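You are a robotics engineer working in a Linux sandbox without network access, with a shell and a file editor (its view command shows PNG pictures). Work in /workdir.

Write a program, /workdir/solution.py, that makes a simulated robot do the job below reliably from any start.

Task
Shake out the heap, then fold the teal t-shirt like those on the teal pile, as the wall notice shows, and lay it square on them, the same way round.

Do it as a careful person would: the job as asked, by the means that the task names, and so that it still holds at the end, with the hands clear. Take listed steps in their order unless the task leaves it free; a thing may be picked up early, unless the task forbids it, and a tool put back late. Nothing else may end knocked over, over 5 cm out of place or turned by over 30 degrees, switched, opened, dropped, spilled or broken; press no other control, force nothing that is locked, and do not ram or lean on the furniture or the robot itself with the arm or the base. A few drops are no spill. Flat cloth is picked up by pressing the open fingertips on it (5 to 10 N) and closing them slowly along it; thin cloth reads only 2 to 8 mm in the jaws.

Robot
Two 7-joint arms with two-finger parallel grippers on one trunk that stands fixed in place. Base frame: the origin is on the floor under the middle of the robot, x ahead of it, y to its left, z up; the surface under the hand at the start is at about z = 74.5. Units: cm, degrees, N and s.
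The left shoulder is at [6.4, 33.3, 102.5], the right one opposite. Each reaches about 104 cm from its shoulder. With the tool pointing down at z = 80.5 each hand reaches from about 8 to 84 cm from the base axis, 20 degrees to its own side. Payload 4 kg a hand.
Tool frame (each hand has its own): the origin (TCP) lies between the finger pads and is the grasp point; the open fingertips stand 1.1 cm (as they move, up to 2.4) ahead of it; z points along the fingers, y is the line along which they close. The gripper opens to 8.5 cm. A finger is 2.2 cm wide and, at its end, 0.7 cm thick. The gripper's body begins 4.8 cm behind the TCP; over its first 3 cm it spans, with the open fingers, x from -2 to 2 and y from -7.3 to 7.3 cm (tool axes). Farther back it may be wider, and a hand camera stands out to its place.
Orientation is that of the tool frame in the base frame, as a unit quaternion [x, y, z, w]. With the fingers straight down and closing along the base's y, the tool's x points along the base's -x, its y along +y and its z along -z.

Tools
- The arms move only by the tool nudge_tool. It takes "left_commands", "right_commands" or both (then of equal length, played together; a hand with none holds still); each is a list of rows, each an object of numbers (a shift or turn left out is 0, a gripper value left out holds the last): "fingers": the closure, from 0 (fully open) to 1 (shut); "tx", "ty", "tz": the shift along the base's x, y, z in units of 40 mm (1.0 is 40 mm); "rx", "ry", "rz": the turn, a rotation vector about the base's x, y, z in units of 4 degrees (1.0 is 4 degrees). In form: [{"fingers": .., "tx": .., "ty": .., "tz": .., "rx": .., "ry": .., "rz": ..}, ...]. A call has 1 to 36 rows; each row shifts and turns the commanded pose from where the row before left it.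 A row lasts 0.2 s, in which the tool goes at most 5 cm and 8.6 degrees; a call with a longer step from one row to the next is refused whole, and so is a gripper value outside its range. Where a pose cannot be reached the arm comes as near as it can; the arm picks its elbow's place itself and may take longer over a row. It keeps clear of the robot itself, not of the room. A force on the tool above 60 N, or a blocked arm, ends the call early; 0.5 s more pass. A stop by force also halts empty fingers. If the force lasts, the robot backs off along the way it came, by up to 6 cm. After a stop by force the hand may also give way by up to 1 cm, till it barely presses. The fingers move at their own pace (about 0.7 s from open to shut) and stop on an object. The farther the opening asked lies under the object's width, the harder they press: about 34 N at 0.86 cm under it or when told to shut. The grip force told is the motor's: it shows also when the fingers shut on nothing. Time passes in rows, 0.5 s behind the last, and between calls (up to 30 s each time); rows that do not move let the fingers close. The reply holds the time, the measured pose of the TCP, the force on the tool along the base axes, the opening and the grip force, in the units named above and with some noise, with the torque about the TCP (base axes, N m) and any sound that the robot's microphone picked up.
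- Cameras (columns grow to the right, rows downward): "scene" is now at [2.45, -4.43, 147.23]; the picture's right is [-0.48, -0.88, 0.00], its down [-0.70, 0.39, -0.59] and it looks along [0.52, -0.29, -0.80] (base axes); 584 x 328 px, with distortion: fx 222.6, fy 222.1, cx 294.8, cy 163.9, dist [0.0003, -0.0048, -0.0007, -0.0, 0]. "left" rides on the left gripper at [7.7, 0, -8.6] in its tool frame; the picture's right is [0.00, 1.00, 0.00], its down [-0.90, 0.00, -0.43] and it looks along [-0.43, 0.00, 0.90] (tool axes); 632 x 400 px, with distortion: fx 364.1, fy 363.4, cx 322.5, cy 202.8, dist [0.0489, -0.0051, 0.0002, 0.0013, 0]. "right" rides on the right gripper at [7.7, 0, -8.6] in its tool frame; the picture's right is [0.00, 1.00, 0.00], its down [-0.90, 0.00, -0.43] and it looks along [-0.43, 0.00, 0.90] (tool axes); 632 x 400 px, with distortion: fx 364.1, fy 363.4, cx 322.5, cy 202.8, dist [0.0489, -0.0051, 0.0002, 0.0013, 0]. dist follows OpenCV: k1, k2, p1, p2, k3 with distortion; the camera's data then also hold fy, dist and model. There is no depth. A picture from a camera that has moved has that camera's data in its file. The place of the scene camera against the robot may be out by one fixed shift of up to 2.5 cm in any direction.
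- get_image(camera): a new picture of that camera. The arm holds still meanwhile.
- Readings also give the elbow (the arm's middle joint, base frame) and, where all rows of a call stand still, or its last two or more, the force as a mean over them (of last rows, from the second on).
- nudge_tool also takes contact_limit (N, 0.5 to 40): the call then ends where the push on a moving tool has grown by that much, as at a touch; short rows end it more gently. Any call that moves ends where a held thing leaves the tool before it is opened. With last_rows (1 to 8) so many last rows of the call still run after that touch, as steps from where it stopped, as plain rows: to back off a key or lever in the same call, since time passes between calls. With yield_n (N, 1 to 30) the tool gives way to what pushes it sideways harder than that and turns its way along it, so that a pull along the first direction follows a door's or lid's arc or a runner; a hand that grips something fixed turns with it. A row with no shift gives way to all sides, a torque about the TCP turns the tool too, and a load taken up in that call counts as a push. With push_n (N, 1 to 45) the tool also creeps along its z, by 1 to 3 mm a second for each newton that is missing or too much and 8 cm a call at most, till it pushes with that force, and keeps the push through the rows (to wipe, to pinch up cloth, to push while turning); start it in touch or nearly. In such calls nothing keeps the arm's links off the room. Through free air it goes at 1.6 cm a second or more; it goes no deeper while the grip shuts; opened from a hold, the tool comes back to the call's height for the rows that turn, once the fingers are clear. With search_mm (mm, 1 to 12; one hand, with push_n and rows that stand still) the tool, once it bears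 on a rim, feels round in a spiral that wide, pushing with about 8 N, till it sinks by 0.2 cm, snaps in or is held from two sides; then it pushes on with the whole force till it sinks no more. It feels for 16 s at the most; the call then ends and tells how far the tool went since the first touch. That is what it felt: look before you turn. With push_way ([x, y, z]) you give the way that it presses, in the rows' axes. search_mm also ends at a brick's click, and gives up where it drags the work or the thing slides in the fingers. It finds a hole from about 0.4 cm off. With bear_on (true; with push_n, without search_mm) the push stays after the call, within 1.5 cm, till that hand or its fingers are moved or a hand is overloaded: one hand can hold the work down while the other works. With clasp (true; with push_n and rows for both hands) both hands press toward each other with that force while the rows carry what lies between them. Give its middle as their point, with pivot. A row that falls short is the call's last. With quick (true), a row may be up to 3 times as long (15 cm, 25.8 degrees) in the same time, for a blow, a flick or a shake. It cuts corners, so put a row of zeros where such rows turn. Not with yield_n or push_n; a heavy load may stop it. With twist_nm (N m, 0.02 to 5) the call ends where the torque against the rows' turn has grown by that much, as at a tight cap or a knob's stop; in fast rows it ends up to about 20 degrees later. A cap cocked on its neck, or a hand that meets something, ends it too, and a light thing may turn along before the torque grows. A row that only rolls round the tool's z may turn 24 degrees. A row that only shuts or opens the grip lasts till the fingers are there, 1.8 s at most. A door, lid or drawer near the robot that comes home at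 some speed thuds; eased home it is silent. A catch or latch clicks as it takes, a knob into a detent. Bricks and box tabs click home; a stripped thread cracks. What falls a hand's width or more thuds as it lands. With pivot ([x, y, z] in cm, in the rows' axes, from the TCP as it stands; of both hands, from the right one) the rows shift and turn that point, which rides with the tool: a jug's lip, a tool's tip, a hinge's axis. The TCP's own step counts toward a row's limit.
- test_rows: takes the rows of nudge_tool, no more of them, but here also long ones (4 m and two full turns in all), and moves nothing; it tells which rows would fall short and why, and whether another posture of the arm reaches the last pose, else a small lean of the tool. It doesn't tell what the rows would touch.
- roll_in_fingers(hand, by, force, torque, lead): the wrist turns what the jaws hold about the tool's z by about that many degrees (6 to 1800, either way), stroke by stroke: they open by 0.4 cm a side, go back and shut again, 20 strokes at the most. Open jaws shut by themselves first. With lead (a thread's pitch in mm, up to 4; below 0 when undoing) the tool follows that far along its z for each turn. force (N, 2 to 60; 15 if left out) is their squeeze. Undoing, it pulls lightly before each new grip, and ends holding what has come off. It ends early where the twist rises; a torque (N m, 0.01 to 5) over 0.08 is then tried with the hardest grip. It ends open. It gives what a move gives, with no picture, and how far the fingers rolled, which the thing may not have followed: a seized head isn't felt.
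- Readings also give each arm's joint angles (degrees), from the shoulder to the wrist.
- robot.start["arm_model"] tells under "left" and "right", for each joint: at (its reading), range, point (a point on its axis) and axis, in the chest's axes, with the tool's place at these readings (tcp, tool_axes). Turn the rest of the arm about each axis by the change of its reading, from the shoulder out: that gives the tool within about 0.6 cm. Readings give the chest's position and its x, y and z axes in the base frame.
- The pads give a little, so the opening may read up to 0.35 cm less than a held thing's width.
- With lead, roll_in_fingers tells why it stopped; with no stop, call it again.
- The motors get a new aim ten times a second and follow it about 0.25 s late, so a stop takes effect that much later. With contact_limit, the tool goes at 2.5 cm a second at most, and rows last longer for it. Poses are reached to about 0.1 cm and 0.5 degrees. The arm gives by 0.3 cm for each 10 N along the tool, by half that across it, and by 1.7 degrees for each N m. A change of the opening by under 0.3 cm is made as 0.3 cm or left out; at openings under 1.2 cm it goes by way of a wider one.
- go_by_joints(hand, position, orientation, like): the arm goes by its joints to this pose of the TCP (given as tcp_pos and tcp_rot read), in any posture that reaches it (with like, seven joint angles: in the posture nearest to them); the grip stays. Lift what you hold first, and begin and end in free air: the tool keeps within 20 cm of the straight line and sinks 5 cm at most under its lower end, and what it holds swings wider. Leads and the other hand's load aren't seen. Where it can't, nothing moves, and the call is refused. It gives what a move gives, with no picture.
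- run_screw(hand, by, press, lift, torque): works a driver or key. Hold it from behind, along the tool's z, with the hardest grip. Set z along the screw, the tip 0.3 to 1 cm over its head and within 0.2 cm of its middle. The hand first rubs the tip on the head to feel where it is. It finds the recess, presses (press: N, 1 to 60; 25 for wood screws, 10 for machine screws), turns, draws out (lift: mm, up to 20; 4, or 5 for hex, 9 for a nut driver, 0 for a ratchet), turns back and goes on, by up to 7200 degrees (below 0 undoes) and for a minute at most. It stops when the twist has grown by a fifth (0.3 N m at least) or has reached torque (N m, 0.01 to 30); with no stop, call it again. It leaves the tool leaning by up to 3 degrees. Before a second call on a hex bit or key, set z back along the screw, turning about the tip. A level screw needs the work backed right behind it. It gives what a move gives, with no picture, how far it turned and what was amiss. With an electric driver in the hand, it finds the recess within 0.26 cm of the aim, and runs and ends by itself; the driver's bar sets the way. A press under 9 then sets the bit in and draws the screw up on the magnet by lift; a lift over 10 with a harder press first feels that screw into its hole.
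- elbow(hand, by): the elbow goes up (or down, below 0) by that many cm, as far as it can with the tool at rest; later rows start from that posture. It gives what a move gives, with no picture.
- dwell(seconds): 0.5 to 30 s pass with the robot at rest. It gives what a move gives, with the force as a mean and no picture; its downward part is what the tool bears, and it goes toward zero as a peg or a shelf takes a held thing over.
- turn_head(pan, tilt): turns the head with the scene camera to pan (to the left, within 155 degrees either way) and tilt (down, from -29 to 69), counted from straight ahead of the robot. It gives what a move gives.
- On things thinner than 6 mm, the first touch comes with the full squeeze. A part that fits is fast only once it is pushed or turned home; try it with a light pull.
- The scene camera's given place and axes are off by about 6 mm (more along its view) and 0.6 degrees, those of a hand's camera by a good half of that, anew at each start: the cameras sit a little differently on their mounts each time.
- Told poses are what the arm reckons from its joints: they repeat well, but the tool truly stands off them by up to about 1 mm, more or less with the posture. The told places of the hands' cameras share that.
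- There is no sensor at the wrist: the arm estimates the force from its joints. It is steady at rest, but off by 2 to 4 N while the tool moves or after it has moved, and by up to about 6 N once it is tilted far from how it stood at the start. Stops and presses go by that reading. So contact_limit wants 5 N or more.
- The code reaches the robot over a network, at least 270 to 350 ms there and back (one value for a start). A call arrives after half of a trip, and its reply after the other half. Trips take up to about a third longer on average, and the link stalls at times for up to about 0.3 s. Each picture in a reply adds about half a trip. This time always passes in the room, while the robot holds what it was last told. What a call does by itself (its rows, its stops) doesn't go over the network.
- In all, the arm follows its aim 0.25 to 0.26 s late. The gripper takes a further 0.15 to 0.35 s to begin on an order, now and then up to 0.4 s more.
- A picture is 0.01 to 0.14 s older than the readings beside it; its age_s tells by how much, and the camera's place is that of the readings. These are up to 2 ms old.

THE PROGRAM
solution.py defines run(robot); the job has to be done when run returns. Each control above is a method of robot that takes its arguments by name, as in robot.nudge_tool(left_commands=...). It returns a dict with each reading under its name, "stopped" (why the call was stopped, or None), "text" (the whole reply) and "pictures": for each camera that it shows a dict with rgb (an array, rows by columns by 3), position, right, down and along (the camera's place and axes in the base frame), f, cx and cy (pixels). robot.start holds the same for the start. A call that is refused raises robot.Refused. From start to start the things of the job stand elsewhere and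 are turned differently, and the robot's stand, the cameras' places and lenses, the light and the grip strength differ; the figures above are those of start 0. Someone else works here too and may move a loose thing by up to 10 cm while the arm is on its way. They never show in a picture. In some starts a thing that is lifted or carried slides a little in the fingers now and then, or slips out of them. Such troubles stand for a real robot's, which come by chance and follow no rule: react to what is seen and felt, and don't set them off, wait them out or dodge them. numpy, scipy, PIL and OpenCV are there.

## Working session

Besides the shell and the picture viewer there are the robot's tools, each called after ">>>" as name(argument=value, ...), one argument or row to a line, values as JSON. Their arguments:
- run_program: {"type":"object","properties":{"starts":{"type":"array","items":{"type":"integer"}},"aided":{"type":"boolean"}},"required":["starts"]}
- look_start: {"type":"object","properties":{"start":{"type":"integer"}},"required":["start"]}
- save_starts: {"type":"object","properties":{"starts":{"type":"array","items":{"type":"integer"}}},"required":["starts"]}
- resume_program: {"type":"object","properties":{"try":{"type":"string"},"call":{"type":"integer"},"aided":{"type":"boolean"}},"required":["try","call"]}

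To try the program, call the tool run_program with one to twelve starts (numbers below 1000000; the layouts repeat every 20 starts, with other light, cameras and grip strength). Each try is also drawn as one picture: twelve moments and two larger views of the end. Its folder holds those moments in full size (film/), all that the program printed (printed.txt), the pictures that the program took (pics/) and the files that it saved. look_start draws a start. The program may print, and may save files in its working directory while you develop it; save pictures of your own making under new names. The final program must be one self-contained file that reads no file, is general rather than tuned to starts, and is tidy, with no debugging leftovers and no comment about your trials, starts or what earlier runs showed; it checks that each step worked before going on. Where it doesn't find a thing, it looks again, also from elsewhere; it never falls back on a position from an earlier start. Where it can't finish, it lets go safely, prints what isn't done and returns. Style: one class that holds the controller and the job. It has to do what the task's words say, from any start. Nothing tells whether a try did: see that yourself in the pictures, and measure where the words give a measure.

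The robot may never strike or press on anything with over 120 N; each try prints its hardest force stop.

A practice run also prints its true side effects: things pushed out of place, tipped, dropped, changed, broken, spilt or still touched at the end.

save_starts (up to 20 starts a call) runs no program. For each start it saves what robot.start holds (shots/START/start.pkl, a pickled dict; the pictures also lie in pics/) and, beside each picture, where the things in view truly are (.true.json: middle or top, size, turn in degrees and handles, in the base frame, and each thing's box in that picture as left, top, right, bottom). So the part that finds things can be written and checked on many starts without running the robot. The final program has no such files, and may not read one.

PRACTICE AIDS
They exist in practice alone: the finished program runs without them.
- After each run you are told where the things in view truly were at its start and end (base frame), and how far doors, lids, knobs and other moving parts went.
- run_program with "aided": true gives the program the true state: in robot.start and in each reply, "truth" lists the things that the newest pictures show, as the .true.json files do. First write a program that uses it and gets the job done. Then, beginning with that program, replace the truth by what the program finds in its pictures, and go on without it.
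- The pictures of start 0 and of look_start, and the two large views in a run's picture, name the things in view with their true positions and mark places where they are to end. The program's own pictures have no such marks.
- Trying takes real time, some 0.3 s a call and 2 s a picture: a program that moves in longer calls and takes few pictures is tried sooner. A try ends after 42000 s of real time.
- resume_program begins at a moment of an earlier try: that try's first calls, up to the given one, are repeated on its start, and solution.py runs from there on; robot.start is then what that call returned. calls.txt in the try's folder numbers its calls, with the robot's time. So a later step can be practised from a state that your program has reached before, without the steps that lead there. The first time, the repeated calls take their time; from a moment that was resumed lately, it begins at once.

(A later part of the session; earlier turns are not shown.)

```bash
cd /workdir/dev && cat cloth.py && cat hands.py && cat tl.py t11.py render.py
```

```text
"""My own rough two-layer t-shirt simulator (table frame, z from the table top)."""
import numpy as np, scipy.sparse as sp, cv2
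from scipy.spatial import Delaunay, cKDTree
from jit import *
F=np.float32; I=np.int32
HALF=dict(hem=(22.5,0),pit=(22.5,44),cuff=(29.5,38.5),tip=(35.5,48.5),sh=(22,61.5),neck=(8.5,65.5))
def seg(a,b,h):
    n=max(1,round(np.hypot(*np.subtract(b,a))/h)); return list(np.linspace(a,b,n+1)[:-1])
def mesh(h,H=HALF):
    P=[];T=[];side=[];ids={}
    for f in (0,1):
        drop=(1.8,8.0)[f]; a=np.linspace(0,np.pi/2,200); arc=np.c_[H['neck'][0]*np.cos(a),H['neck'][1]-drop*np.sin(a)]
        s=np.r_[0,np.cumsum(np.hypot(*np.diff(arc,axis=0).T))]; t=np.linspace(0,s[-1],round(s[-1]/h)+1); arc=np.c_[np.interp(t,s,arc[:,0]),np.interp(t,s,arc[:,1])]; arc[-1,0]=0
        O=[];S=[]
        for a,b,sewn in (((0,0),H['hem'],0),(H['hem'],H['pit'],1),(H['pit'],H['cuff'],1),(H['cuff'],H['tip'],0),(H['tip'],H['sh'],1),(H['sh'],H['neck'],1)):
            q=seg(a,b,h); O+=q; S+=[sewn or (k==0 and a!=(0,0)) for k in range(len(q))]
        O+=list(arc); S+=[1]+[0]*(len(arc)-1); O=np.array(O); O=np.r_[O,O[-2:0:-1]*[-1,1]]; S=S+S[-2:0:-1]
        gx,gy=np.meshgrid(np.arange(-40,40)*h,np.arange(0,90)*h*.866); gx=gx+(np.arange(90)%2)[:,None]*h/2
        G=np.c_[gx.ravel(),gy.ravel()]+f*np.array([.5*h,.29*h])+np.random.default_rng(f).normal(0,.04*h,(gx.size,2)); c=O.astype(F)
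        G=np.array([g for g in G if abs(g[0])<40 and g[1]<70 and cv2.pointPolygonTest(c,(float(g[0]),float(g[1])),True)>.55*h])
        Q=np.r_[O,G]
        for it in range(4):
            t=Delaunay(Q).simplices; t=t[[cv2.pointPolygonTest(c,tuple(map(float,m)),True)>.05 for m in Q[t].mean(1)]]
            if it<3:
                acc=np.zeros_like(Q); np.add.at(acc,t.ravel(),np.repeat(Q[t].mean(1),3,0)); n=np.bincount(t.ravel(),minlength=len(Q)); Q[len(O):]=(acc/np.maximum(n,1)[:,None])[len(O):]
        m=[]
        for k,q in enumerate(Q):
            key=tuple(q.round(3)) if k<len(O) and S[k] else (f,k)+(0,)
            if key not in ids: ids[key]=len(P); P.append([*q,0 if len(key)==2 else 2*f-1])
            m.append(ids[key])
        t=np.array(m)[t]; T.append(t if f else t[:,::-1]); side+=[f]*len(t)
    return np.array(P),np.vstack(T),np.array(side)
def batches(C,dummy,rng):
    todo=list(rng.permutation(len(C))); out=[]
    while todo:
        used=set(); b=[]; k=0
        while len(b)<16 and k<min(len(todo),200):
            if used.isdisjoint(C[todo[k]]): used.update(C[todo[k]]); b.append(todo.pop(k))
            else: k+=1
        out+=b+[-1]*(16-len(b))
    return np.array(out)
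class Cloth:
    def __init__(s,h=1.9,Lb=1.3,mu_t=.5,mu_c=.4,th=.2,dt=6e-4,drag=1.0,H=HALF):
        rng=np.random.default_rng(0); s.h=h; s.dt=dt; s.th=th; s.H=H
        s.M,s.T,s.side=mesh(h,H); M,T=s.M,s.T; s.n=n=len(M); s.N=N=(n+4+15)//16*16
        s.x,s.xp,s.v,s.f,s.nrm=(np.zeros((3,N),F) for _ in range(5)); s.w=np.zeros(N,F); s.w[:n]=1
        s.x[:,n:]=np.array([[0],[80],[400]])+np.arange(N-n)*3
        em={}
        for k,t in enumerate(T):
            for a in range(3): em.setdefault(tuple(sorted((t[a],t[(a+1)%3]))),[]).append((t[(a+2)%3],s.side[k]))
        s.opp=np.array([[o[0][0],o[-1][0] if len(o)>1 else -1] for o in em.values()]); s.heal=None
        s.E=E=np.array(list(em)); Hg=np.array([[*e,o[0][0],o[1][0]] for e,o in em.items() if len(o)==2 and o[0][1]==o[1][1]])
        A=sp.coo_matrix((np.ones(2*len(E)),(E.ravel(),E[:,::-1].ravel())),(n,n)).tocsr(); s.avg=(sp.diags(1/np.asarray(A.sum(1)).ravel())@A).astype(F)
        P=M[:,:2]; L=np.linalg.norm(P[E[:,0]]-P[E[:,1]],axis=1); s.L=L
        cr=lambda a,b:a[:,0]*b[:,1]-a[:,1]*b[:,0]
        area=np.abs(cr(P[T[:,1]]-P[T[:,0]],P[T[:,2]]-P[T[:,0]])).sum()/2/n
        e=P[Hg[:,1]]-P[Hg[:,0]]; le=np.linalg.norm(e,axis=1); W=np.zeros((len(Hg),4)); hs=0
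        for k in (2,3):
            d=P[Hg[:,k]]-P[Hg[:,0]]; hk=np.abs(cr(e,d))/le; t=(d*e).sum(1)/le**2; W[:,k]=1/hk; W[:,0]-=(1-t)/hk; W[:,1]-=t/hk; hs=hs+hk
        Kb=981*Lb**3/area*le/(hs/2)
        o=batches(E,n,rng); ei=np.where(o[:,None]<0,[n,n+1],E[o]).T.astype(I).copy(); eL=np.where(o<0,3,L[o]).astype(F); s.ne=len(o)
        o=batches(Hg,n,rng); hi=np.where(o[:,None]<0,n+np.arange(4),Hg[o]).T.astype(I).copy(); hW=np.where(o[:,None]<0,0,W[o]).T.astype(F).copy(); hK=Kb[o].astype(F); s.nh=len(o)
        x,xp,v,f,w=s.x,s.xp,s.v,s.f,s.w; s.p=p=np.zeros(16,F); s.pi=pi=np.zeros(4,I); s.set_pile(66,76,0)
        def integrate():
            X=ld(x); U=ld(v); Nn=ld(s.nrm); Fo=ld(f); Wv=ld(w); vn=dot(U,Nn); k=vn*(vabs(vn)*(.03*drag)+1.0*drag); st(xp,X)
            a=[Fo[j]-Nn[j]*k-U[j]*(.5*drag) for j in range(3)]; a[2]=a[2]-981
            st(x,[X[j]+(U[j]+a[j]*Wv*dt)*dt for j in range(3)])
        def stretch():
            a,b=ld(ei); A,B=gat(x,a),gat(x,b); wa,wb=gat(w,a),gat(w,b); d=sub(B,A); l=sqrt(dot(d,d)+1e-8); C=l-ld(eL)
            C=sel(C<0,C*.02,C*.7)/(l*(wa+wb+1e-6)); sca(x,a,add(A,scl(d,C*wa))); sca(x,b,sub(B,scl(d,C*wb)))
        def bend():
            ii=ld(hi); Wk=ld(hW); C=None; X0=gat(x,ii[0])
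            for k in (1,2,3): t=scl(sub(gat(x,ii[k]),X0),Wk[k]); C=t if C is None else add(C,t)
            C=scl(C,ld(hK)*(vmin(dot(C,C),4)*.2+1))
            for k in range(4): sca(f,ii[k],sub(gat(f,ii[k]),scl(C,Wk[k])))
        def world():
            X=ld(x); Xp=ld(xp); Wv=ld(w)
            def push(X,dist,nv,mu):
                pen=vmax(th/2-dist,0)*Wv; X=add(X,scl(nv,pen)); d=sub(X,Xp); t=sub(d,scl(nv,dot(d,nv)))
                return sub(X,scl(t,vmin(pen*mu*rsqrt(dot(t,t)+1e-16),1)))
            c,sn=par(p,4),par(p,5); a=X[0]-par(p,2); b=X[1]-par(p,3); lx=a*c+b*sn; ly=b*c-a*sn
            dx=lx-clamp(lx,-13.1,13.1); dy=ly-clamp(ly,-17.4,17.4); q=[dx*c-dy*sn,dx*sn+dy*c,vmax(X[2]-2.7,0)+1e-5]; l=sqrt(dot(q,q))
            X=push(X,l-1.2,scl(q,1/l),mu_c*1.2)
            q=[X[0]*0,vmin(X[1]-49.4,0),X[2]-clamp(X[2],-2.5,-1)+1e-6]; l=sqrt(dot(q,q)); X=push(X,l-1,scl(q,1/l),mu_t)
            X=[vmax(X[0],-68),vmin(X[1],121.5),vmax(X[2],-74.4)]; st(x,X); st(v,scl(sub(X,Xp),1/dt))
        s.kint,s.kstr,s.kbend,s.kworld=(Kernel(k) for k in (integrate,stretch,bend,world))
        s.lists=[]; CAP=600000; AC=80000; s.iota=np.arange(AC,dtype=I); s.perm=np.zeros(AC,I); HB=19
        s.Tt=T.T.astype(I).copy(); s.Et=E.T.astype(I).copy(); s.cand=cand=np.zeros((2,CAP+32),I); act=np.zeros((2,AC+32),I); s.act=act
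        s.stamp=0; s.known=np.zeros(0,np.int64); s.ncross=0; s.fixes=0
        for kind in 'te':
            nb=len(T) if kind=='t' else len(E); na=n if kind=='t' else nb
            B=np.zeros((7,nb+32),F); B[:3,nb:]=1e5; Bi=np.zeros(nb+32,I); A=np.zeros((7,na),F); Ai=np.zeros(na,I); lo=np.zeros(na,I); hi_=np.zeros(na,I)
            ci=np.zeros((4,AC),I); cw=np.zeros((4,AC),F); cm=np.zeros((4,AC),F); cn=np.zeros((3,AC),F); cr0=np.zeros((3,AC),F); cth=np.zeros(AC,F); ck=np.zeros(AC,I); cs=np.zeros(AC,I)
            hk=np.zeros(1<<HB,I); hv=np.zeros((6,1<<HB),F)
            def broad():
                a=old(A); b=ld(B); d=sub(a[:3],b[:3]); u=sub(a[3:6],b[3:6]); u2=dot(u,u)+1e-6; r=a[6]+b[6]+u2*rsqrt(u2)*par(p,0)
                emit(dot(d,d)<r*r,cand,[old(Ai),ld(Bi)])
            def geom(a,b):
                if kind=='t':
                    ii=[a]+gat(s.Tt,b); X=[gat(x,i) for i in ii]; e1=sub(X[2],X[1]); e2=sub(X[3],X[1]); q=sub(X[0],X[1])
                    a11,a12,a22,b1,b2=dot(e1,e1)+1e-6,dot(e1,e2),dot(e2,e2)+1e-6,dot(q,e1),dot(q,e2); det=1/(a11*a22-a12*a12+1e-7)
                    s_=(b1*a22-b2*a12)*det; t_=(b2*a11-b1*a12)*det; inner=(s_>0)&(t_>0)&(s_+t_<1)
                    s1=clamp(b1/a11,0,1); t2=clamp(b2/a22,0,1); t3=clamp((b2-b1+a11-a12)/(a11+a22-2*a12),0,1); s3=1-t3
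                    d1=s1*(s1*a11-2*b1); d2=t2*(t2*a22-2*b2); d3=s3*(s3*a11+2*t3*a12-2*b1)+t3*(t3*a22-2*b2)
                    m=d1<d2; sb=m&s1; tb=andn(m,t2); m=d3<vmin(d1,d2); s_=sel(inner,s_,sel(m,s3,sb)); t_=sel(inner,t_,sel(m,t3,tb))
                    Wk=[const(1),s_+t_-1,-s_,-t_]; r=sub(q,add(scl(e1,s_),scl(e2,t_))); bad=ieq(a,ii[1])|ieq(a,ii[2])|ieq(a,ii[3])
                else:
                    ii=gat(s.Et,a)+gat(s.Et,b); X=[gat(x,i) for i in ii]; e1=sub(X[1],X[0]); e2=sub(X[3],X[2]); q=sub(X[0],X[2])
                    a11,a12,a22,b1,b2=dot(e1,e1)+1e-6,dot(e1,e2),dot(e2,e2)+1e-6,dot(q,e1),dot(q,e2)
                    s_=clamp((a12*b2-b1*a22)/(a11*a22-a12*a12+1e-5),0,1); t_=clamp((a12*s_+b2)/a22,0,1); s_=clamp((a12*t_-b1)/a11,0,1)
                    inner=(s_>0)&(s_<1)&(t_>0)&(t_<1); Wk=[1-s_,s_,t_-1,-t_]; r=sub(add(q,scl(e1,s_)),scl(e2,t_))
                    bad=ieq(ii[0],ii[2])|ieq(ii[0],ii[3])|ieq(ii[1],ii[2])|ieq(ii[1],ii[3])
                return ii,Wk,r,inner,bad,s_,t_
            def mix(arr,ii,Wk):
                X0=gat(arr,ii[0]); r=None
                for k in (1,2,3): t=scl(sub(gat(arr,ii[k]),X0),Wk[k]); r=t if r is None else add(r,t)
                return r
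            def narrow():
                a,b=ld(cand); ii,Wk,r,inner,bad,s_,t_=geom(a,b); l=sqrt(dot(r,r)+1e-12); u=mix(v,ii,Wk)
                ok=l+vmin(dot(u,r)/l,0)*par(p,0)*1.3<th+.06+sqrt(dot(u,u))*par(p,0)*.5
                if kind=='e': ok=ok&(inner|(l<th*.6))
                else: ok=ok&(inner|(l<th*1.6))
                emit(andn(bad,ok),act,[a,b])
            def setup():
                a,b=gat(act,ld(s.perm)); ii,Wk,r,inner,bad,s_,t_=geom(a,b); l=sqrt(dot(r,r)+1e-12); nv=scl(r,1/l)
                key=iadd(imul(a,iconst(16384)),b) if kind=='t' else iadd(imul(iadd(a,b),iconst(16411)),imul(a,b))
                sl=shr(imul(key,iconst(2654435761)),iconst(32-HB)); seen=ieq(gat(hk,sl),iadd(key,par(pi,0))); o=gat(hv,sl)
                sg=1 if kind=='t' else sel(a<b,const(1),const(-1))
                if kind=='e': sg=sel(iadd(a,iconst(1<<29))<iadd(b,iconst(1<<29)),const(1),const(-1)); o=scl(o,sg)
                flip=seen&inner&(dot(nv,o[:3])<-.5); sgn=sel(flip,const(-1),const(1)); nv=scl(nv,sgn)
                st(ci,ii); st(cw,Wk); m=[Wk[k]*gat(w,ii[k]) for k in range(4)]; den=1/(m[0]*Wk[0]+m[1]*Wk[1]+m[2]*Wk[2]+m[3]*Wk[3]+.05)
                st(cm,scl(m,den)); st(cn,nv); st(cr0,[r[j]-(seen&o[3+j]) for j in range(3)]); st(cth,vmin(l*sgn+.05,th)); st(ck,key); st(cs,sl); st(sgs,sg if kind=='e' else const(1))
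            sgs=np.zeros(AC,F)
            def solve():
                ii=ld(ci); Wk=ld(cw); X=[gat(x,i) for i in ii]; r=None
                for k in (1,2,3): t=scl(sub(X[k],X[0]),Wk[k]); r=t if r is None else add(r,t)
                nv=ld(cn); lam=vmax(ld(cth)-dot(r,nv),0); d=sub(r,ld(cr0)); t=sub(d,scl(nv,dot(d,nv)))
                dl=sub(scl(nv,lam),scl(t,vmin(lam*mu_c*rsqrt(dot(t,t)+1e-16),1))); st(cr0,add(r,dl)); m=ld(cm); on=lam>0
                for k in range(4): sca(x,ii[k],add(X[k],scl(dl,m[k])),on)
            def save():
                r=mix(x,ld(ci),ld(cw)); sl=ld(cs); sca(hk,sl,iadd(ld(ck),par(pi,1))); sca(hv,sl,scl(ld(cn)+sub(r,ld(cr0)),ld(sgs)))
            s.lists.append(dict(kind=kind,A=A,Ai=Ai,B=B,Bi=Bi,lo=lo,hi=hi_,nb=nb,n=0,broad=Kernel(broad,lo,hi_,CAP),narrow=Kernel(narrow,cap=AC-32),setup=Kernel(setup),solve=Kernel(solve),save=Kernel(save)))
        xA,xB=s.lists[1],s.lists[0]; s.xlo=np.zeros(len(E),I); s.xhi=np.zeros(len(E),I)
        def xbroad():
            a=old(xA['A']); b=ld(xB['B']); d=sub(a[:3],b[:3]); u=sub(a[3:6],b[3:6]); r=(a[6]+b[6])*.92+sqrt(dot(u,u))*par(p,0); emit(dot(d,d)<r*r,cand,[old(xA['Ai']),ld(xB['Bi'])])
        def cross(a,b): return [a[1]*b[2]-a[2]*b[1],a[2]*b[0]-a[0]*b[2],a[0]*b[1]-a[1]*b[0]]
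        def xnarrow():
            a,b=ld(cand); ii=gat(s.Et,a)+gat(s.Tt,b); X=[gat(x,i) for i in ii]; d=sub(X[1],X[0]); e1=sub(X[3],X[2]); e2=sub(X[4],X[2]); pp=cross(d,e2); det=1/(dot(e1,pp)+1e-9)
            o=sub(X[0],X[2]); q=cross(o,e1); u_=dot(o,pp)*det; v_=dot(d,q)*det; w_=dot(e2,q)*det; bad=None
            for i in ii[:2]:
                for j in ii[2:]: bad=ieq(i,j) if bad is None else bad|ieq(i,j)
            emit(andn(bad,(u_>0)&(v_>0)&(u_+v_<1)&(w_>0)&(w_<1)),act,[a,b])
        s.kxb=Kernel(xbroad,s.xlo,s.xhi,CAP); s.kxn=Kernel(xnarrow,cap=AC-32)
        s.t=0; s.still=0
        s.VT=sp.coo_matrix((np.ones(T.size,F),(T.ravel(),np.repeat(np.arange(len(T)),3))),(n,len(T))).tocsr(); s.count=0
    def set_pile(s,u,v,deg): s.pile=(u,v,deg); s.p[2:6]=u,v,np.cos(np.radians(deg)),np.sin(np.radians(deg))
    @property
    def X(s): return s.x[:,:s.n].T
    def flat(s,u,v,deg,face_up=False):
        a=np.radians(deg-90); sg=1 if face_up else -1; px=s.M[:,0]*sg; py=s.M[:,1]-32
        s.x[:,:s.n]=u+px*np.cos(a)-py*np.sin(a),v+px*np.sin(a)+py*np.cos(a),s.th*1.1+sg*s.M[:,2]*s.th*.55; s.v[:]=0; s.still=0
    def near(s,px,py): return int(np.argmin(np.hypot(s.M[:,0]-px,s.M[:,1]-py)))
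    def contacts(s,T):
        s.p[0]=T; s.stamp+=1; s.pi[:2]=(s.stamp-1)*7%1000003,s.stamp*7%1000003; n=s.n
        xv=np.concatenate([s.x[:,:n],s.v[:,:n]]); ax=int(np.argmax(xv[:3].std(1))); vm=min(1.,2*T*float(np.abs(xv[3+ax]-xv[3+ax].mean()).max()))
        for L in s.lists:
            if L['kind']=='t':
                q=[xv.take(i,1) for i in s.Tt]; c=(q[0]+q[1]+q[2])*F(1/3); r=np.sqrt(np.max([((k[:3]-c[:3])**2).sum(0) for k in q],0))
                if s.count%4==0:
                    a,b=q[1][:3]-q[0][:3],q[2][:3]-q[0][:3]; nn=s.VT@np.stack([a[1]*b[2]-a[2]*b[1],a[2]*b[0]-a[0]*b[2],a[0]*b[1]-a[1]*b[0]],1); s.nrm[:,:n]=(nn/(np.linalg.norm(nn,axis=1)[:,None]+.3)).T
            else:
                q=[xv.take(i,1) for i in s.Et]; c=(q[0]+q[1])*F(.5); r=np.sqrt(((q[0][:3]-c[:3])**2).sum(0))
            o=np.argsort(c[ax]); nb=L['nb']; B=L['B']; B[:6,:nb]=c.take(o,1); B[6,:nb]=r[o]; L['Bi'][:nb]=o; key=B[ax,:nb]; R=s.h*.75
            if L['kind']=='t':
                o=np.argsort(xv[ax]); L['A'][:6]=xv.take(o,1); L['A'][6]=s.th*.6; L['Ai'][:]=o; k=L['A'][ax]
                L['lo'][:]=4*np.searchsorted(key,k-R-vm); L['hi'][:]=4*np.searchsorted(key,k+R+vm)
            else:
                L['A'][:]=B[:,:nb]; L['A'][6]+=s.th*.2; L['Ai'][:]=o; L['lo'][:]=4*(s.iota[:nb]+1); L['hi'][:]=4*np.searchsorted(key,key+1.2*s.h+vm)
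            m=L['broad'].f(len(L['Ai'])); L['m']=m; s.cand[:,m:m+16]=0 if L['kind']=='e' else [[s.T[0,0]],[0]]
            m=L['narrow'].f(m) if m else 0; nbt=(m+15)//16; L['n']=16*nbt
            if m:
                s.perm[:16*nbt]=np.minimum(s.iota[:nbt,None]+s.iota[:16]*nbt,m-1).ravel(); L['setup'].f(16*nbt)
        key=s.lists[0]['B'][ax,:len(s.T)]; k=s.lists[1]['A'][ax]; s.xlo[:]=4*np.searchsorted(key,k-s.h*1.1); s.xhi[:]=4*np.searchsorted(key,k+s.h*1.1)
        s.xm=m=s.kxb.f(len(k)); s.cand[:,m:m+16]=0; s.x0=s.x.copy()
    def untangle(s):
        from scipy.sparse.csgraph import connected_components
        links=np.zeros((0,5),I); x=s.x
        for it in range(8):
            m=s.kxn.f(s.xm); a,b=s.act[0,:m].astype(np.int64),s.act[1,:m]; key=a*65536+b
            new=~np.isin(key,s.known) if m else key
            if not m or not new.any(): break
            links=np.r_[links,np.c_[s.E[a[new]],s.T[b[new]]]]; ids,inv=np.unique(links,return_inverse=True); inv=inv.reshape(-1,5)
            lab=np.arange(len(ids))
            for _ in range(20):
                old=lab.copy(); np.minimum.at(lab,inv.ravel(),np.repeat(lab[inv].min(1),5)); lab=lab[lab]
                if (old==lab).all(): break
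            wt=np.where(s.w[ids]>0,1,30.); tot=np.bincount(lab,wt)+1e-9
            for j in range(3):
                x[j,ids]=s.x0[j,ids]+(np.bincount(lab,wt*(x[j,ids]-s.x0[j,ids]))/tot)[lab]; s.v[j,ids]=(np.bincount(lab,wt*s.v[j,ids])/tot)[lab]
            s.fixes+=1
        s.known=key; s.ncross=m
    def plan(s):
        vm=float(np.sqrt(((s.v[:,:s.n]**2).sum(0)).max())); s.vmax=vm
        return int(np.clip(.6/(vm+1)/s.dt/4,1,4))*4
    def step(s,k):
        s.contacts(k*s.dt); s.count+=1; sol=[(L['solve'].f,L['n']) for L in s.lists if L['n']]; N=s.N
        for i in range(k):
            if i%4==0: s.f[:]=0; s.kbend.f(s.nh)
            s.kint.f(N); s.kstr.f(s.ne)
            for f,m in sol: f(m)
            s.kworld.f(N)
        s.untangle()
        for L in s.lists:
            if L['n']: L['save'].f(L['n'])
        V=s.v[:,:s.n]; V+=((s.avg@V.T).T-V)*(s.w[:s.n]*F(25*k*s.dt)); s.t+=k*s.dt
    def run(s,T):
        t=s.t+T
        while s.t<t: s.step(s.plan())
"""Gripper model on top of my cloth simulator (table frame, z from the table top)."""
from cloth import *
from scipy.spatial.transform import Rotation as Rot
def down(close,tilt=0,az=0):
    """tool frame: fingers closing along azimuth close"""
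    a=np.radians(close); y=np.array([np.cos(a),np.sin(a),0]); z=np.array([0,0,-1.]); R=np.c_[np.cross(y,z),y,z]
    b=np.radians(az); return Rot.from_rotvec(np.radians(tilt)*np.array([np.sin(b),-np.cos(b),0])).as_matrix()@R
def tip_ahead(gap): return 2.4-1.3*(gap/8.5)**2.6
class Hand:
    def __init__(s,cl):
        s.c=cl; s.p=np.array([0,0,200.]); s.R=down(0); s.gap=8.5; s.aim=8.5; s.ids=np.zeros(0,int); s.loc=np.zeros((0,3)); s.state='open'; s.read=8.5; s.layers=0; s.depth=99
    def local(s): return (s.c.X-s.p)@s.R
    def drop(s):
        c=s.c; c.w[s.ids]=1; had=len(s.ids); s.ids=np.zeros(0,int); s.state='open'; c.still=0
        if had:
            v=c.v.copy(); near=np.r_[np.linalg.norm(c.X-s.p,axis=1)<9,np.zeros(c.N-c.n,bool)]
            for i in range(14): c.v[:]=0; c.step(1 if i<8 else 2)
            c.v[:]=v*~near
    def fingers(s,dt):
        c=s.c
        if s.aim>s.gap+1e-6:
            if len(s.ids): s.drop()
            s.gap=min(s.aim,s.gap+12*dt); s.read=s.gap; s.state='open'
        elif s.aim<s.gap-1e-6 and s.state!='held':
            g=max(s.aim,s.gap-6*dt); tz=tip_ahead(s.gap)
            if s.state=='open':
                L=s.local(); pad=(np.abs(L[:,0])<1.1+.42*c.h)&(L[:,2]<tz+.7+1.1*abs(s.R[2,0]))&(L[:,2]>-4)&(c.w[:c.n]>0)
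                if (pad&(np.abs(L[:,1])<s.gap/2+1.2)).any():
                    i=np.nonzero(pad&(np.abs(np.abs(L[:,1])-s.gap/2-.35)<.5*c.h)&(L[:,2]>tz-3))[0]
                    s.ids=i; s.loc=L[i].copy(); s.sg=np.sign(L[i,1]); c.w[i]=0; s.state='closing'; s.z0=c.X[i,2].copy(); s.g0=s.gap
                    s.mid=np.nonzero(pad&(np.abs(L[:,1])<s.gap/2)&(c.w[:c.n]>0))[0]
            if s.state=='closing':
                c.still=0; y=s.loc[:,1]-s.sg*(s.gap-g)/2; s.loc[:,1]=s.sg*np.maximum(s.sg*y,.3+.8*(s.z0-.1).clip(0,1.2))
                L=(c.X[s.mid]-s.p)@s.R; over=L[:,1]-L[:,1].clip(-g/2-.2,g/2+.2)
                c.v[:,s.mid]+=(-s.R[:,1][:,None]*over*(9000*dt)+np.array([0,0,2200*dt])[:,None]).astype(F)
                if g<.9:
                    L=s.local(); i=np.union1d(s.ids,s.mid[np.abs(L[s.mid,1])<1.3]); i=i[(L[i,2]<tz+1.2)]
                    c.w[s.ids]=1; s.ids=i; s.loc=L[i].copy(); c.w[i]=0; s.state='held' if len(i) else 'open'
                    s.read=min(2.5,.14+.018*len(i)*(c.h/1.9)**2); s.gap=g=s.read
            if s.state!='held': s.gap=s.read=g
    def drive(s,p,R,dt):
        s.p,s.R=p,R
        if len(s.ids):
            T=s.loc@R.T+p
            if s.state=='closing': T[:,2]=s.z0
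            T[:,2]=np.maximum(T[:,2],.1); s.c.v[:,s.ids]=((T-s.c.X[s.ids])/dt).T
class World:
    def __init__(s,**kw):
        s.c=Cloth(**kw); s.h=[Hand(s.c),Hand(s.c)]; s.t=0; s.awake=0; s.on_frame=None; s.ft=0
    def advance(s,T,goal=None):
        """goal: per hand (p,R) or None"""
        c=s.c; goal=goal or [None,None]; A=[]
        for h,g in zip(s.h,goal):
            g=g or (h.p,h.R); A.append((h.p.copy(),h.R.copy(),np.asarray(g[0],float),Rot.from_matrix(g[1]@h.R.T).as_rotvec()))
            if len(h.ids) and (np.abs(A[-1][2]-h.p).max()>1e-3 or np.abs(A[-1][3]).max()>1e-4): c.still=0
        t=0
        while t<T-1e-9:
            sleep=c.still>.25
            if sleep: dt=min(.02,T-t)
            else:
                k=c.plan(); dt=k*c.dt
            t+=dt; f=min(1,t/T)
            for h,(p0,R0,p1,w) in zip(s.h,A):
                h.fingers(dt); th=np.linalg.norm(w)*f; R=R0
                if th>1e-9:
                    a=w*f/th; K=np.array([[0,-a[2],a[1]],[a[2],0,-a[0]],[-a[1],a[0],0]]); R=(np.eye(3)+np.sin(th)*K+(1-np.cos(th))*K@K)@R0
                h.drive(p0+(p1-p0)*f,R,dt)
            if not sleep:
                c.step(k); s.awake+=dt
                moving=any(len(h.ids) and (h.state=='closing' or np.abs(a[2]-a[0]).max()>1e-3) for h,a in zip(s.h,A))
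                c.still=c.still+dt if not moving and np.percentile(np.abs(c.v[:,:c.n:7]).max(0),97)<.7 else 0
                if c.still>.25: c.v[:]=0
        s.t+=t
    # direct helpers for strategy tests
    def pinch(s,spots,gap=4.5):
        for h,q in zip(s.h,spots):
            if q is None: continue
            h.drop(); h.gap=h.aim=gap; h.R=down(q[2]); h.p=np.array([q[0],q[1],(q[3] if len(q)>3 else 0)+2.3]); h.aim=0
        s.advance(gap/6+.1)
    def path(s,L=None,R=None,speed=22,turn=(0,0)):
        n=len(L if L is not None else R)
        for k in range(n):
            g=[None if P is None else (np.array(P[k],float),Rot.from_euler('z',a/n,degrees=True).as_matrix()@h.R) for P,h,a in zip((L,R),s.h,turn)]
            s.advance(max(.05,max(np.linalg.norm(x[0]-h.p) for x,h in zip(g,s.h) if x)/speed),g)
    def release(s,which=(0,1),wait=.8):
        s.advance(.3)
        for k in which: s.h[k].aim=5
        s.advance(wait)
    def at(s,px,py): return s.c.X[s.c.near(px,py)].astype(float)
def crossings(c):
    X=c.X.astype(float); E,T=c.E,c.T
    m=cKDTree(X[E].mean(1)).sparse_distance_matrix(cKDTree(X[T].mean(1)),c.h*1.15,output_type='ndarray'); e,t=E[m['i']],T[m['j']]
    k=~(e[:,:,None]==t[:,None,:]).any((1,2)); e,t=e[k],t[k]
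    o=X[e[:,0]]; d=X[e[:,1]]-o; a=X[t[:,0]]; e1=X[t[:,1]]-a; e2=X[t[:,2]]-a; p=np.cross(d,e2); det=(e1*p).sum(1)+1e-12; s=o-a; u=(s*p).sum(1)/det; q=np.cross(s,e1); v=(d*q).sum(1)/det; w=(e2*q).sum(1)/det
    k=(u>0)&(v>0)&(u+v<1)&(w>0)&(w<1); e,t=e[k],t[k]; far=np.linalg.norm(c.M[e[:,0],:2]-c.M[t[:,0],:2],axis=1)>5
    return int((~far).sum()),int(far.sum()),e,t
def hang(w,m0,m1,r=2.2):
    """start hanging from two pattern points, hands along v"""
    c=w.c
    for h in w.h: h.drop()
    d=np.subtract(m1,m0); D=np.hypot(*d); e=d/D; nrm=np.array([e[1],-e[0]]); P=c.M[:,:2]-m0
    sg=1 if (P@nrm).mean()>0 else -1
    rng=np.random.default_rng(int(D*100)); a=P@e; b=P@nrm*sg
    c.x[:,:c.n]=c.M[:,2]*.13*sg+.8*np.sin(a/7+rng.uniform(0,6))*b/50+.004*np.minimum(b,0)**2*rng.choice([-1,1]),a-D/2+76,85-b; c.v[:]=0; c.still=0; c.stamp+=5
    for h,m in zip(w.h,(m0,m1)):
        j=np.nonzero(np.hypot(*(c.M[:,:2]-m).T)<r)[0]; h.R=down(90); h.p=c.X[j].mean(0).astype(float); h.ids=j; h.loc=h.local()[j]; c.w[j]=0; h.state='held'; h.aim=h.gap=0
    return D
from hands import *; from render import *; import time,sys,pickle
H=dict(hem=(22.4,0),pit=(22.6,40),cuff=(26.2,37.3),tip=(35.4,48),sh=(20.5,60.6),neck=(7.8,67))
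kw=dict(zip(('Lb','mu_c','mu_t'),{'a':(1.1,.8,.6),'b':(1.6,.6,.45),'c':(2.0,.8,.5)}[sys.argv[1]]),H=H); ims=[]
w=World(**kw); c=w.c; c.set_pile(110,78,0)
def snap(el=90,sz=(42,34),s=3.4):
    m=(c.X.min(0)+c.X.max(0))/2; ims.append(view(c,box=(m[0]-sz[0],m[0]+sz[0],m[1]-sz[1],m[1]+sz[1]),s=s,el=el))
def arc(a,b,h,n=8,z1=3,z0=2.3): 
    s=np.linspace(0,1,n+1)[1:]; return [(*(np.array(a)+(np.array(b)-a)*(1-np.cos(np.pi*x))/2),z0+(z1-z0)*x+h*np.sin(np.pi*x)) for x in s]
def restore(X):
    for h in w.h: h.drop(); h.aim=h.gap=5
    c.x[:,:c.n]=X.T; c.v[:]=0; c.stamp+=5; c.still=0; w.advance(.1)
from scipy.ndimage import uniform_filter1d
def rows(A,B,tail=.85,cb=None):
    """A,B: TCP places per 0.2 s row, played with the arm's lag"""
    n=len(A if A is not None else B); t=np.arange(0,n*.2+tail,.04); P=[]
    for h,X in zip(w.h,(A,B)):
        if X is None: P.append(None); continue
        X=np.vstack([h.p,X]); P.append(uniform_filter1d(np.stack([np.interp(t-.25,np.arange(n+1)*.2,X[:,k]) for k in range(3)],1),7,axis=0,mode='nearest'))
    for i in range(len(t)):
        w.advance(.04,[None if p is None else (p[i],h.R) for p,h in zip(P,w.h)])
        if cb: cb(t[i])
def poly(A,B,step=4.8):
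    W=[np.vstack([h.p,X]) if X is not None else None for h,X in zip(w.h,(A,B))]
    c_=np.r_[0,np.cumsum(np.max([np.linalg.norm(np.diff(X,axis=0),axis=1) for X in W if X is not None],0)+1e-6)]; t=np.linspace(0,c_[-1],int(np.ceil(c_[-1]/step))+1)[1:]
    return [None if X is None else np.stack([np.interp(t,c_,X[:,k]) for k in range(3)],1) for X in W]
def hang_u(m0,m1,p0,p1):
    D=hang(w,m0,m1); X=c.X.copy(); o=w.h[0].p.copy(); Rz=Rot.from_euler('z',-90,degrees=True)
    c.x[:,:c.n]=(Rz.apply(X-o)+p0).T
    for h in w.h: h.p=Rz.apply(h.p-o)+p0; h.R=Rz.as_matrix()@h.R
    rows(*poly([p0],[p1])); w.advance(1)
from tl import *
def snap(el=90): ims.append(view(c,box=(-52,38,30,122),s=3.4,el=el))
for hold,st in (((-27.5,53),4.8),((-27.5,53),8),((-33,48),8)):
    dx=-hold[0]-21; uR=-40+hold[1]-1.5-1
    hang_u((-21,1.5),hold,(-40,60,56),(uR,68,56+dx+3)); X=c.X; print('low',X[:,2].min().round(1),w.at(22,0).round(1),w.at(35,48).round(1))
    k=int(round(20/st)); A=np.linspace((-40,60,56),(-40,80,52),k+1)[1:]; B=np.linspace((uR,68,59+dx),(uR,93,55+dx),k+1)[1:]
    n=int(round(66/st)); A2=np.array([np.interp(np.linspace(0,1,n+1)[1:],[0,.15,.9,1],x) for x in ((-40,)*4,(80,79,48,42),(52,42,7,4))]).T; B2=np.array([np.interp(np.linspace(0,1,n+1)[1:],[0,.15,.9,1],x) for x in ((uR,)*4,(93,88,48-dx,42-dx),(55+dx,42+dx,7,4))]).T
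    tr=[]; rows(np.vstack([A,A2]),np.vstack([B,B2]),cb=lambda t:tr.append(np.r_[t,w.at(22,0)[1:],w.at(35,48)[1:]])); tr=np.array(tr); print(sys.argv[1],st,'max v',tr[:,1].max().round(1),tr[:,3].max().round(1),'end',tr[-1].round(1)); snap()
    rows(*poly([(-40,48,6),(-40,55,6),(-40,57,3.5)],[(uR,48,11),(uR,57,9),(uR,57+dx,3.5)],3)); w.release(); snap()
sheet(ims,6,sys.argv[1]+'.png')
import numpy as np, cv2
def raster(uv,z,T,W,H):
    """returns triangle id, barycentrics, depth per pixel"""
    P=uv[T].astype(np.float32); Zt=z[T]; ok=(Zt.min(1)>1.0)
    lo=np.maximum(np.ceil(P.min(1)),0).astype(int); hi=np.minimum(np.floor(P.max(1)),[W-1,H-1]).astype(int); sz=hi-lo+1
    e1=P[:,1]-P[:,0]; e2=P[:,2]-P[:,0]; det=e1[:,0]*e2[:,1]-e1[:,1]*e2[:,0]
    ids=np.nonzero(ok&(sz>0).all(1)&(np.abs(det)>1e-6))[0]; D=np.zeros(W*H,np.float32); tid=np.full(W*H,-1); B=np.zeros((W*H,2),np.float32)
    cnt=sz[ids].prod(1); cs=np.cumsum(cnt)
    for part in np.split(ids,np.searchsorted(cs,np.arange(1,cs[-1]//1500000+1)*1500000) if len(ids) else []):
        if not len(part): continue
        c=sz[part].prod(1); t=np.repeat(part,c); k=np.arange(c.sum())-np.repeat(np.cumsum(c)-c,c); y,x=np.divmod(k,sz[t,0]); x+=lo[t,0]; y+=lo[t,1]
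        dx=(x-P[t,0,0]).astype(np.float32); dy=(y-P[t,0,1]).astype(np.float32); a=(dx*e2[t,1]-dy*e2[t,0])/det[t]; b=(dy*e1[t,0]-dx*e1[t,1])/det[t]
        m=(a>=0)&(b>=0)&(a+b<=1); t,a,b,px=t[m],a[m],b[m],(y*W+x)[m]
        iz=((1-a-b)/Zt[t,0]+a/Zt[t,1]+b/Zt[t,2]).astype(np.float32); np.maximum.at(D,px,iz); m=D[px]==iz
        tid[px[m]]=t[m]; B[px[m],0]=a[m]; B[px[m],1]=b[m]
    return tid,B,np.where(D>0,1/np.maximum(D,1e-9),1e4)
def print_colour(x,y):
    """colour of the shirt's front at pattern x,y"""
    c=np.tile(np.array([50,104,108],np.float32),(len(x),1)); d=67-y; ax=np.abs(x)
    c[((ax<2.6)&(d>16.5)&(d<26)&~((ax<1.9)&(d>17.3)&(d<25.6)))|((ax<2.8)&(d>26)&(d<29.5))|((ax<8)&(d>31)&(d<34.5)&(np.sin(x*4.5)>-.6))]=(205,202,178)
    c[(ax<1.1)&(d>19.8)&(d<25)]=(210,130,55); return c
def cloth_pixels(cl,X,tid,B,view):
    T=cl.T; fn=np.cross(X[T[:,1]]-X[T[:,0]],X[T[:,2]]-X[T[:,0]]); fn/=np.linalg.norm(fn,axis=1)[:,None]+1e-9
    vn=np.zeros((2,len(X),3)); np.add.at(vn,(np.repeat(cl.side,3),T.ravel()),np.repeat(fn,3,0))
    w=np.c_[1-B.sum(1),B]; n=(vn[cl.side[tid][:,None],T[tid]]*w[...,None]).sum(1); n/=np.linalg.norm(n,axis=1)[:,None]+1e-9
    out=(fn[tid]*view).sum(1)<0; n*=np.where(out,1,-1)[:,None]; m=(cl.M[T[tid],:2]*w[...,None]).sum(1)
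    c=print_colour(np.where(out&(cl.side[tid]==1),m[:,0],99),m[:,1])
    return c*(.62+.42*np.clip(n@np.array([.25,-.35,.9]),-.3,1))[:,None]
def ao(img,D,sc):
    d=np.minimum(D,300).astype(np.float32); o=np.clip((d-cv2.GaussianBlur(np.minimum(d,cv2.erode(d,np.ones((9,9)))+4),(0,0),sc)).clip(0,2)*.28,0,.4)
    return img*(1-o*(d<cv2.erode(d,np.ones((9,9)))+8))[...,None]
def view(cl,X=None,box=(-70,90,35,123),s=3.,el=90):
    """debug view, orthographic from above (el=90) or obliquely from the robot's side"""
    X=np.array(cl.X if X is None else X,float); W,H=int((box[1]-box[0])*s),int((box[3]-box[2])*s); e=np.radians(el)
    pr=lambda X:np.c_[(X[:,0]-box[0])*s,(box[3]-(box[2]+(X[:,1]-box[2])*np.sin(e)+X[:,2]*np.cos(e)))*s]
    tid,B,D=raster(pr(X),250-X[:,2]*np.sin(e)+X[:,1]*np.cos(e),cl.T,W,H); img=np.full((H*W,3),150,np.float32); m=tid>=0
    img=img.reshape(H,W,3); u,v,a=cl.pile; a=np.radians(a); c=np.array([[-14.3,-18.6],[14.3,-18.6],[14.3,18.6],[-14.3,18.6]])@np.array([[np.cos(a),np.sin(a)],[-np.sin(a),np.cos(a)]])+[u,v]
    cv2.fillPoly(img,[pr(np.c_[c,np.full(4,3.9)]).round().astype(np.int32)],(190,120,120)); cv2.polylines(img,[pr(np.array([[-66,48.4,0],[126,48.4,0],[126,121,0],[-66,121,0.]])).astype(np.int32)],True,(90,60,30))
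    img=img.reshape(-1,3); img[m]=cloth_pixels(cl,X,tid[m],B[m],np.array([0,np.cos(e),-np.sin(e)]))*1.35
    return ao(img.reshape(H,W,3),np.where(m,D,250 if el==90 else D[m].max()).reshape(H,W),2).clip(0,255).astype(np.uint8)[...,::-1].copy()
def sheet(ims,cols,path='/workdir/dev/o.png'):
    ims=list(ims)+[ims[0]*0]*(-len(ims)%cols); cv2.imwrite(path,np.vstack([np.hstack(ims[i:i+cols]) for i in range(0,len(ims),cols)]))
```

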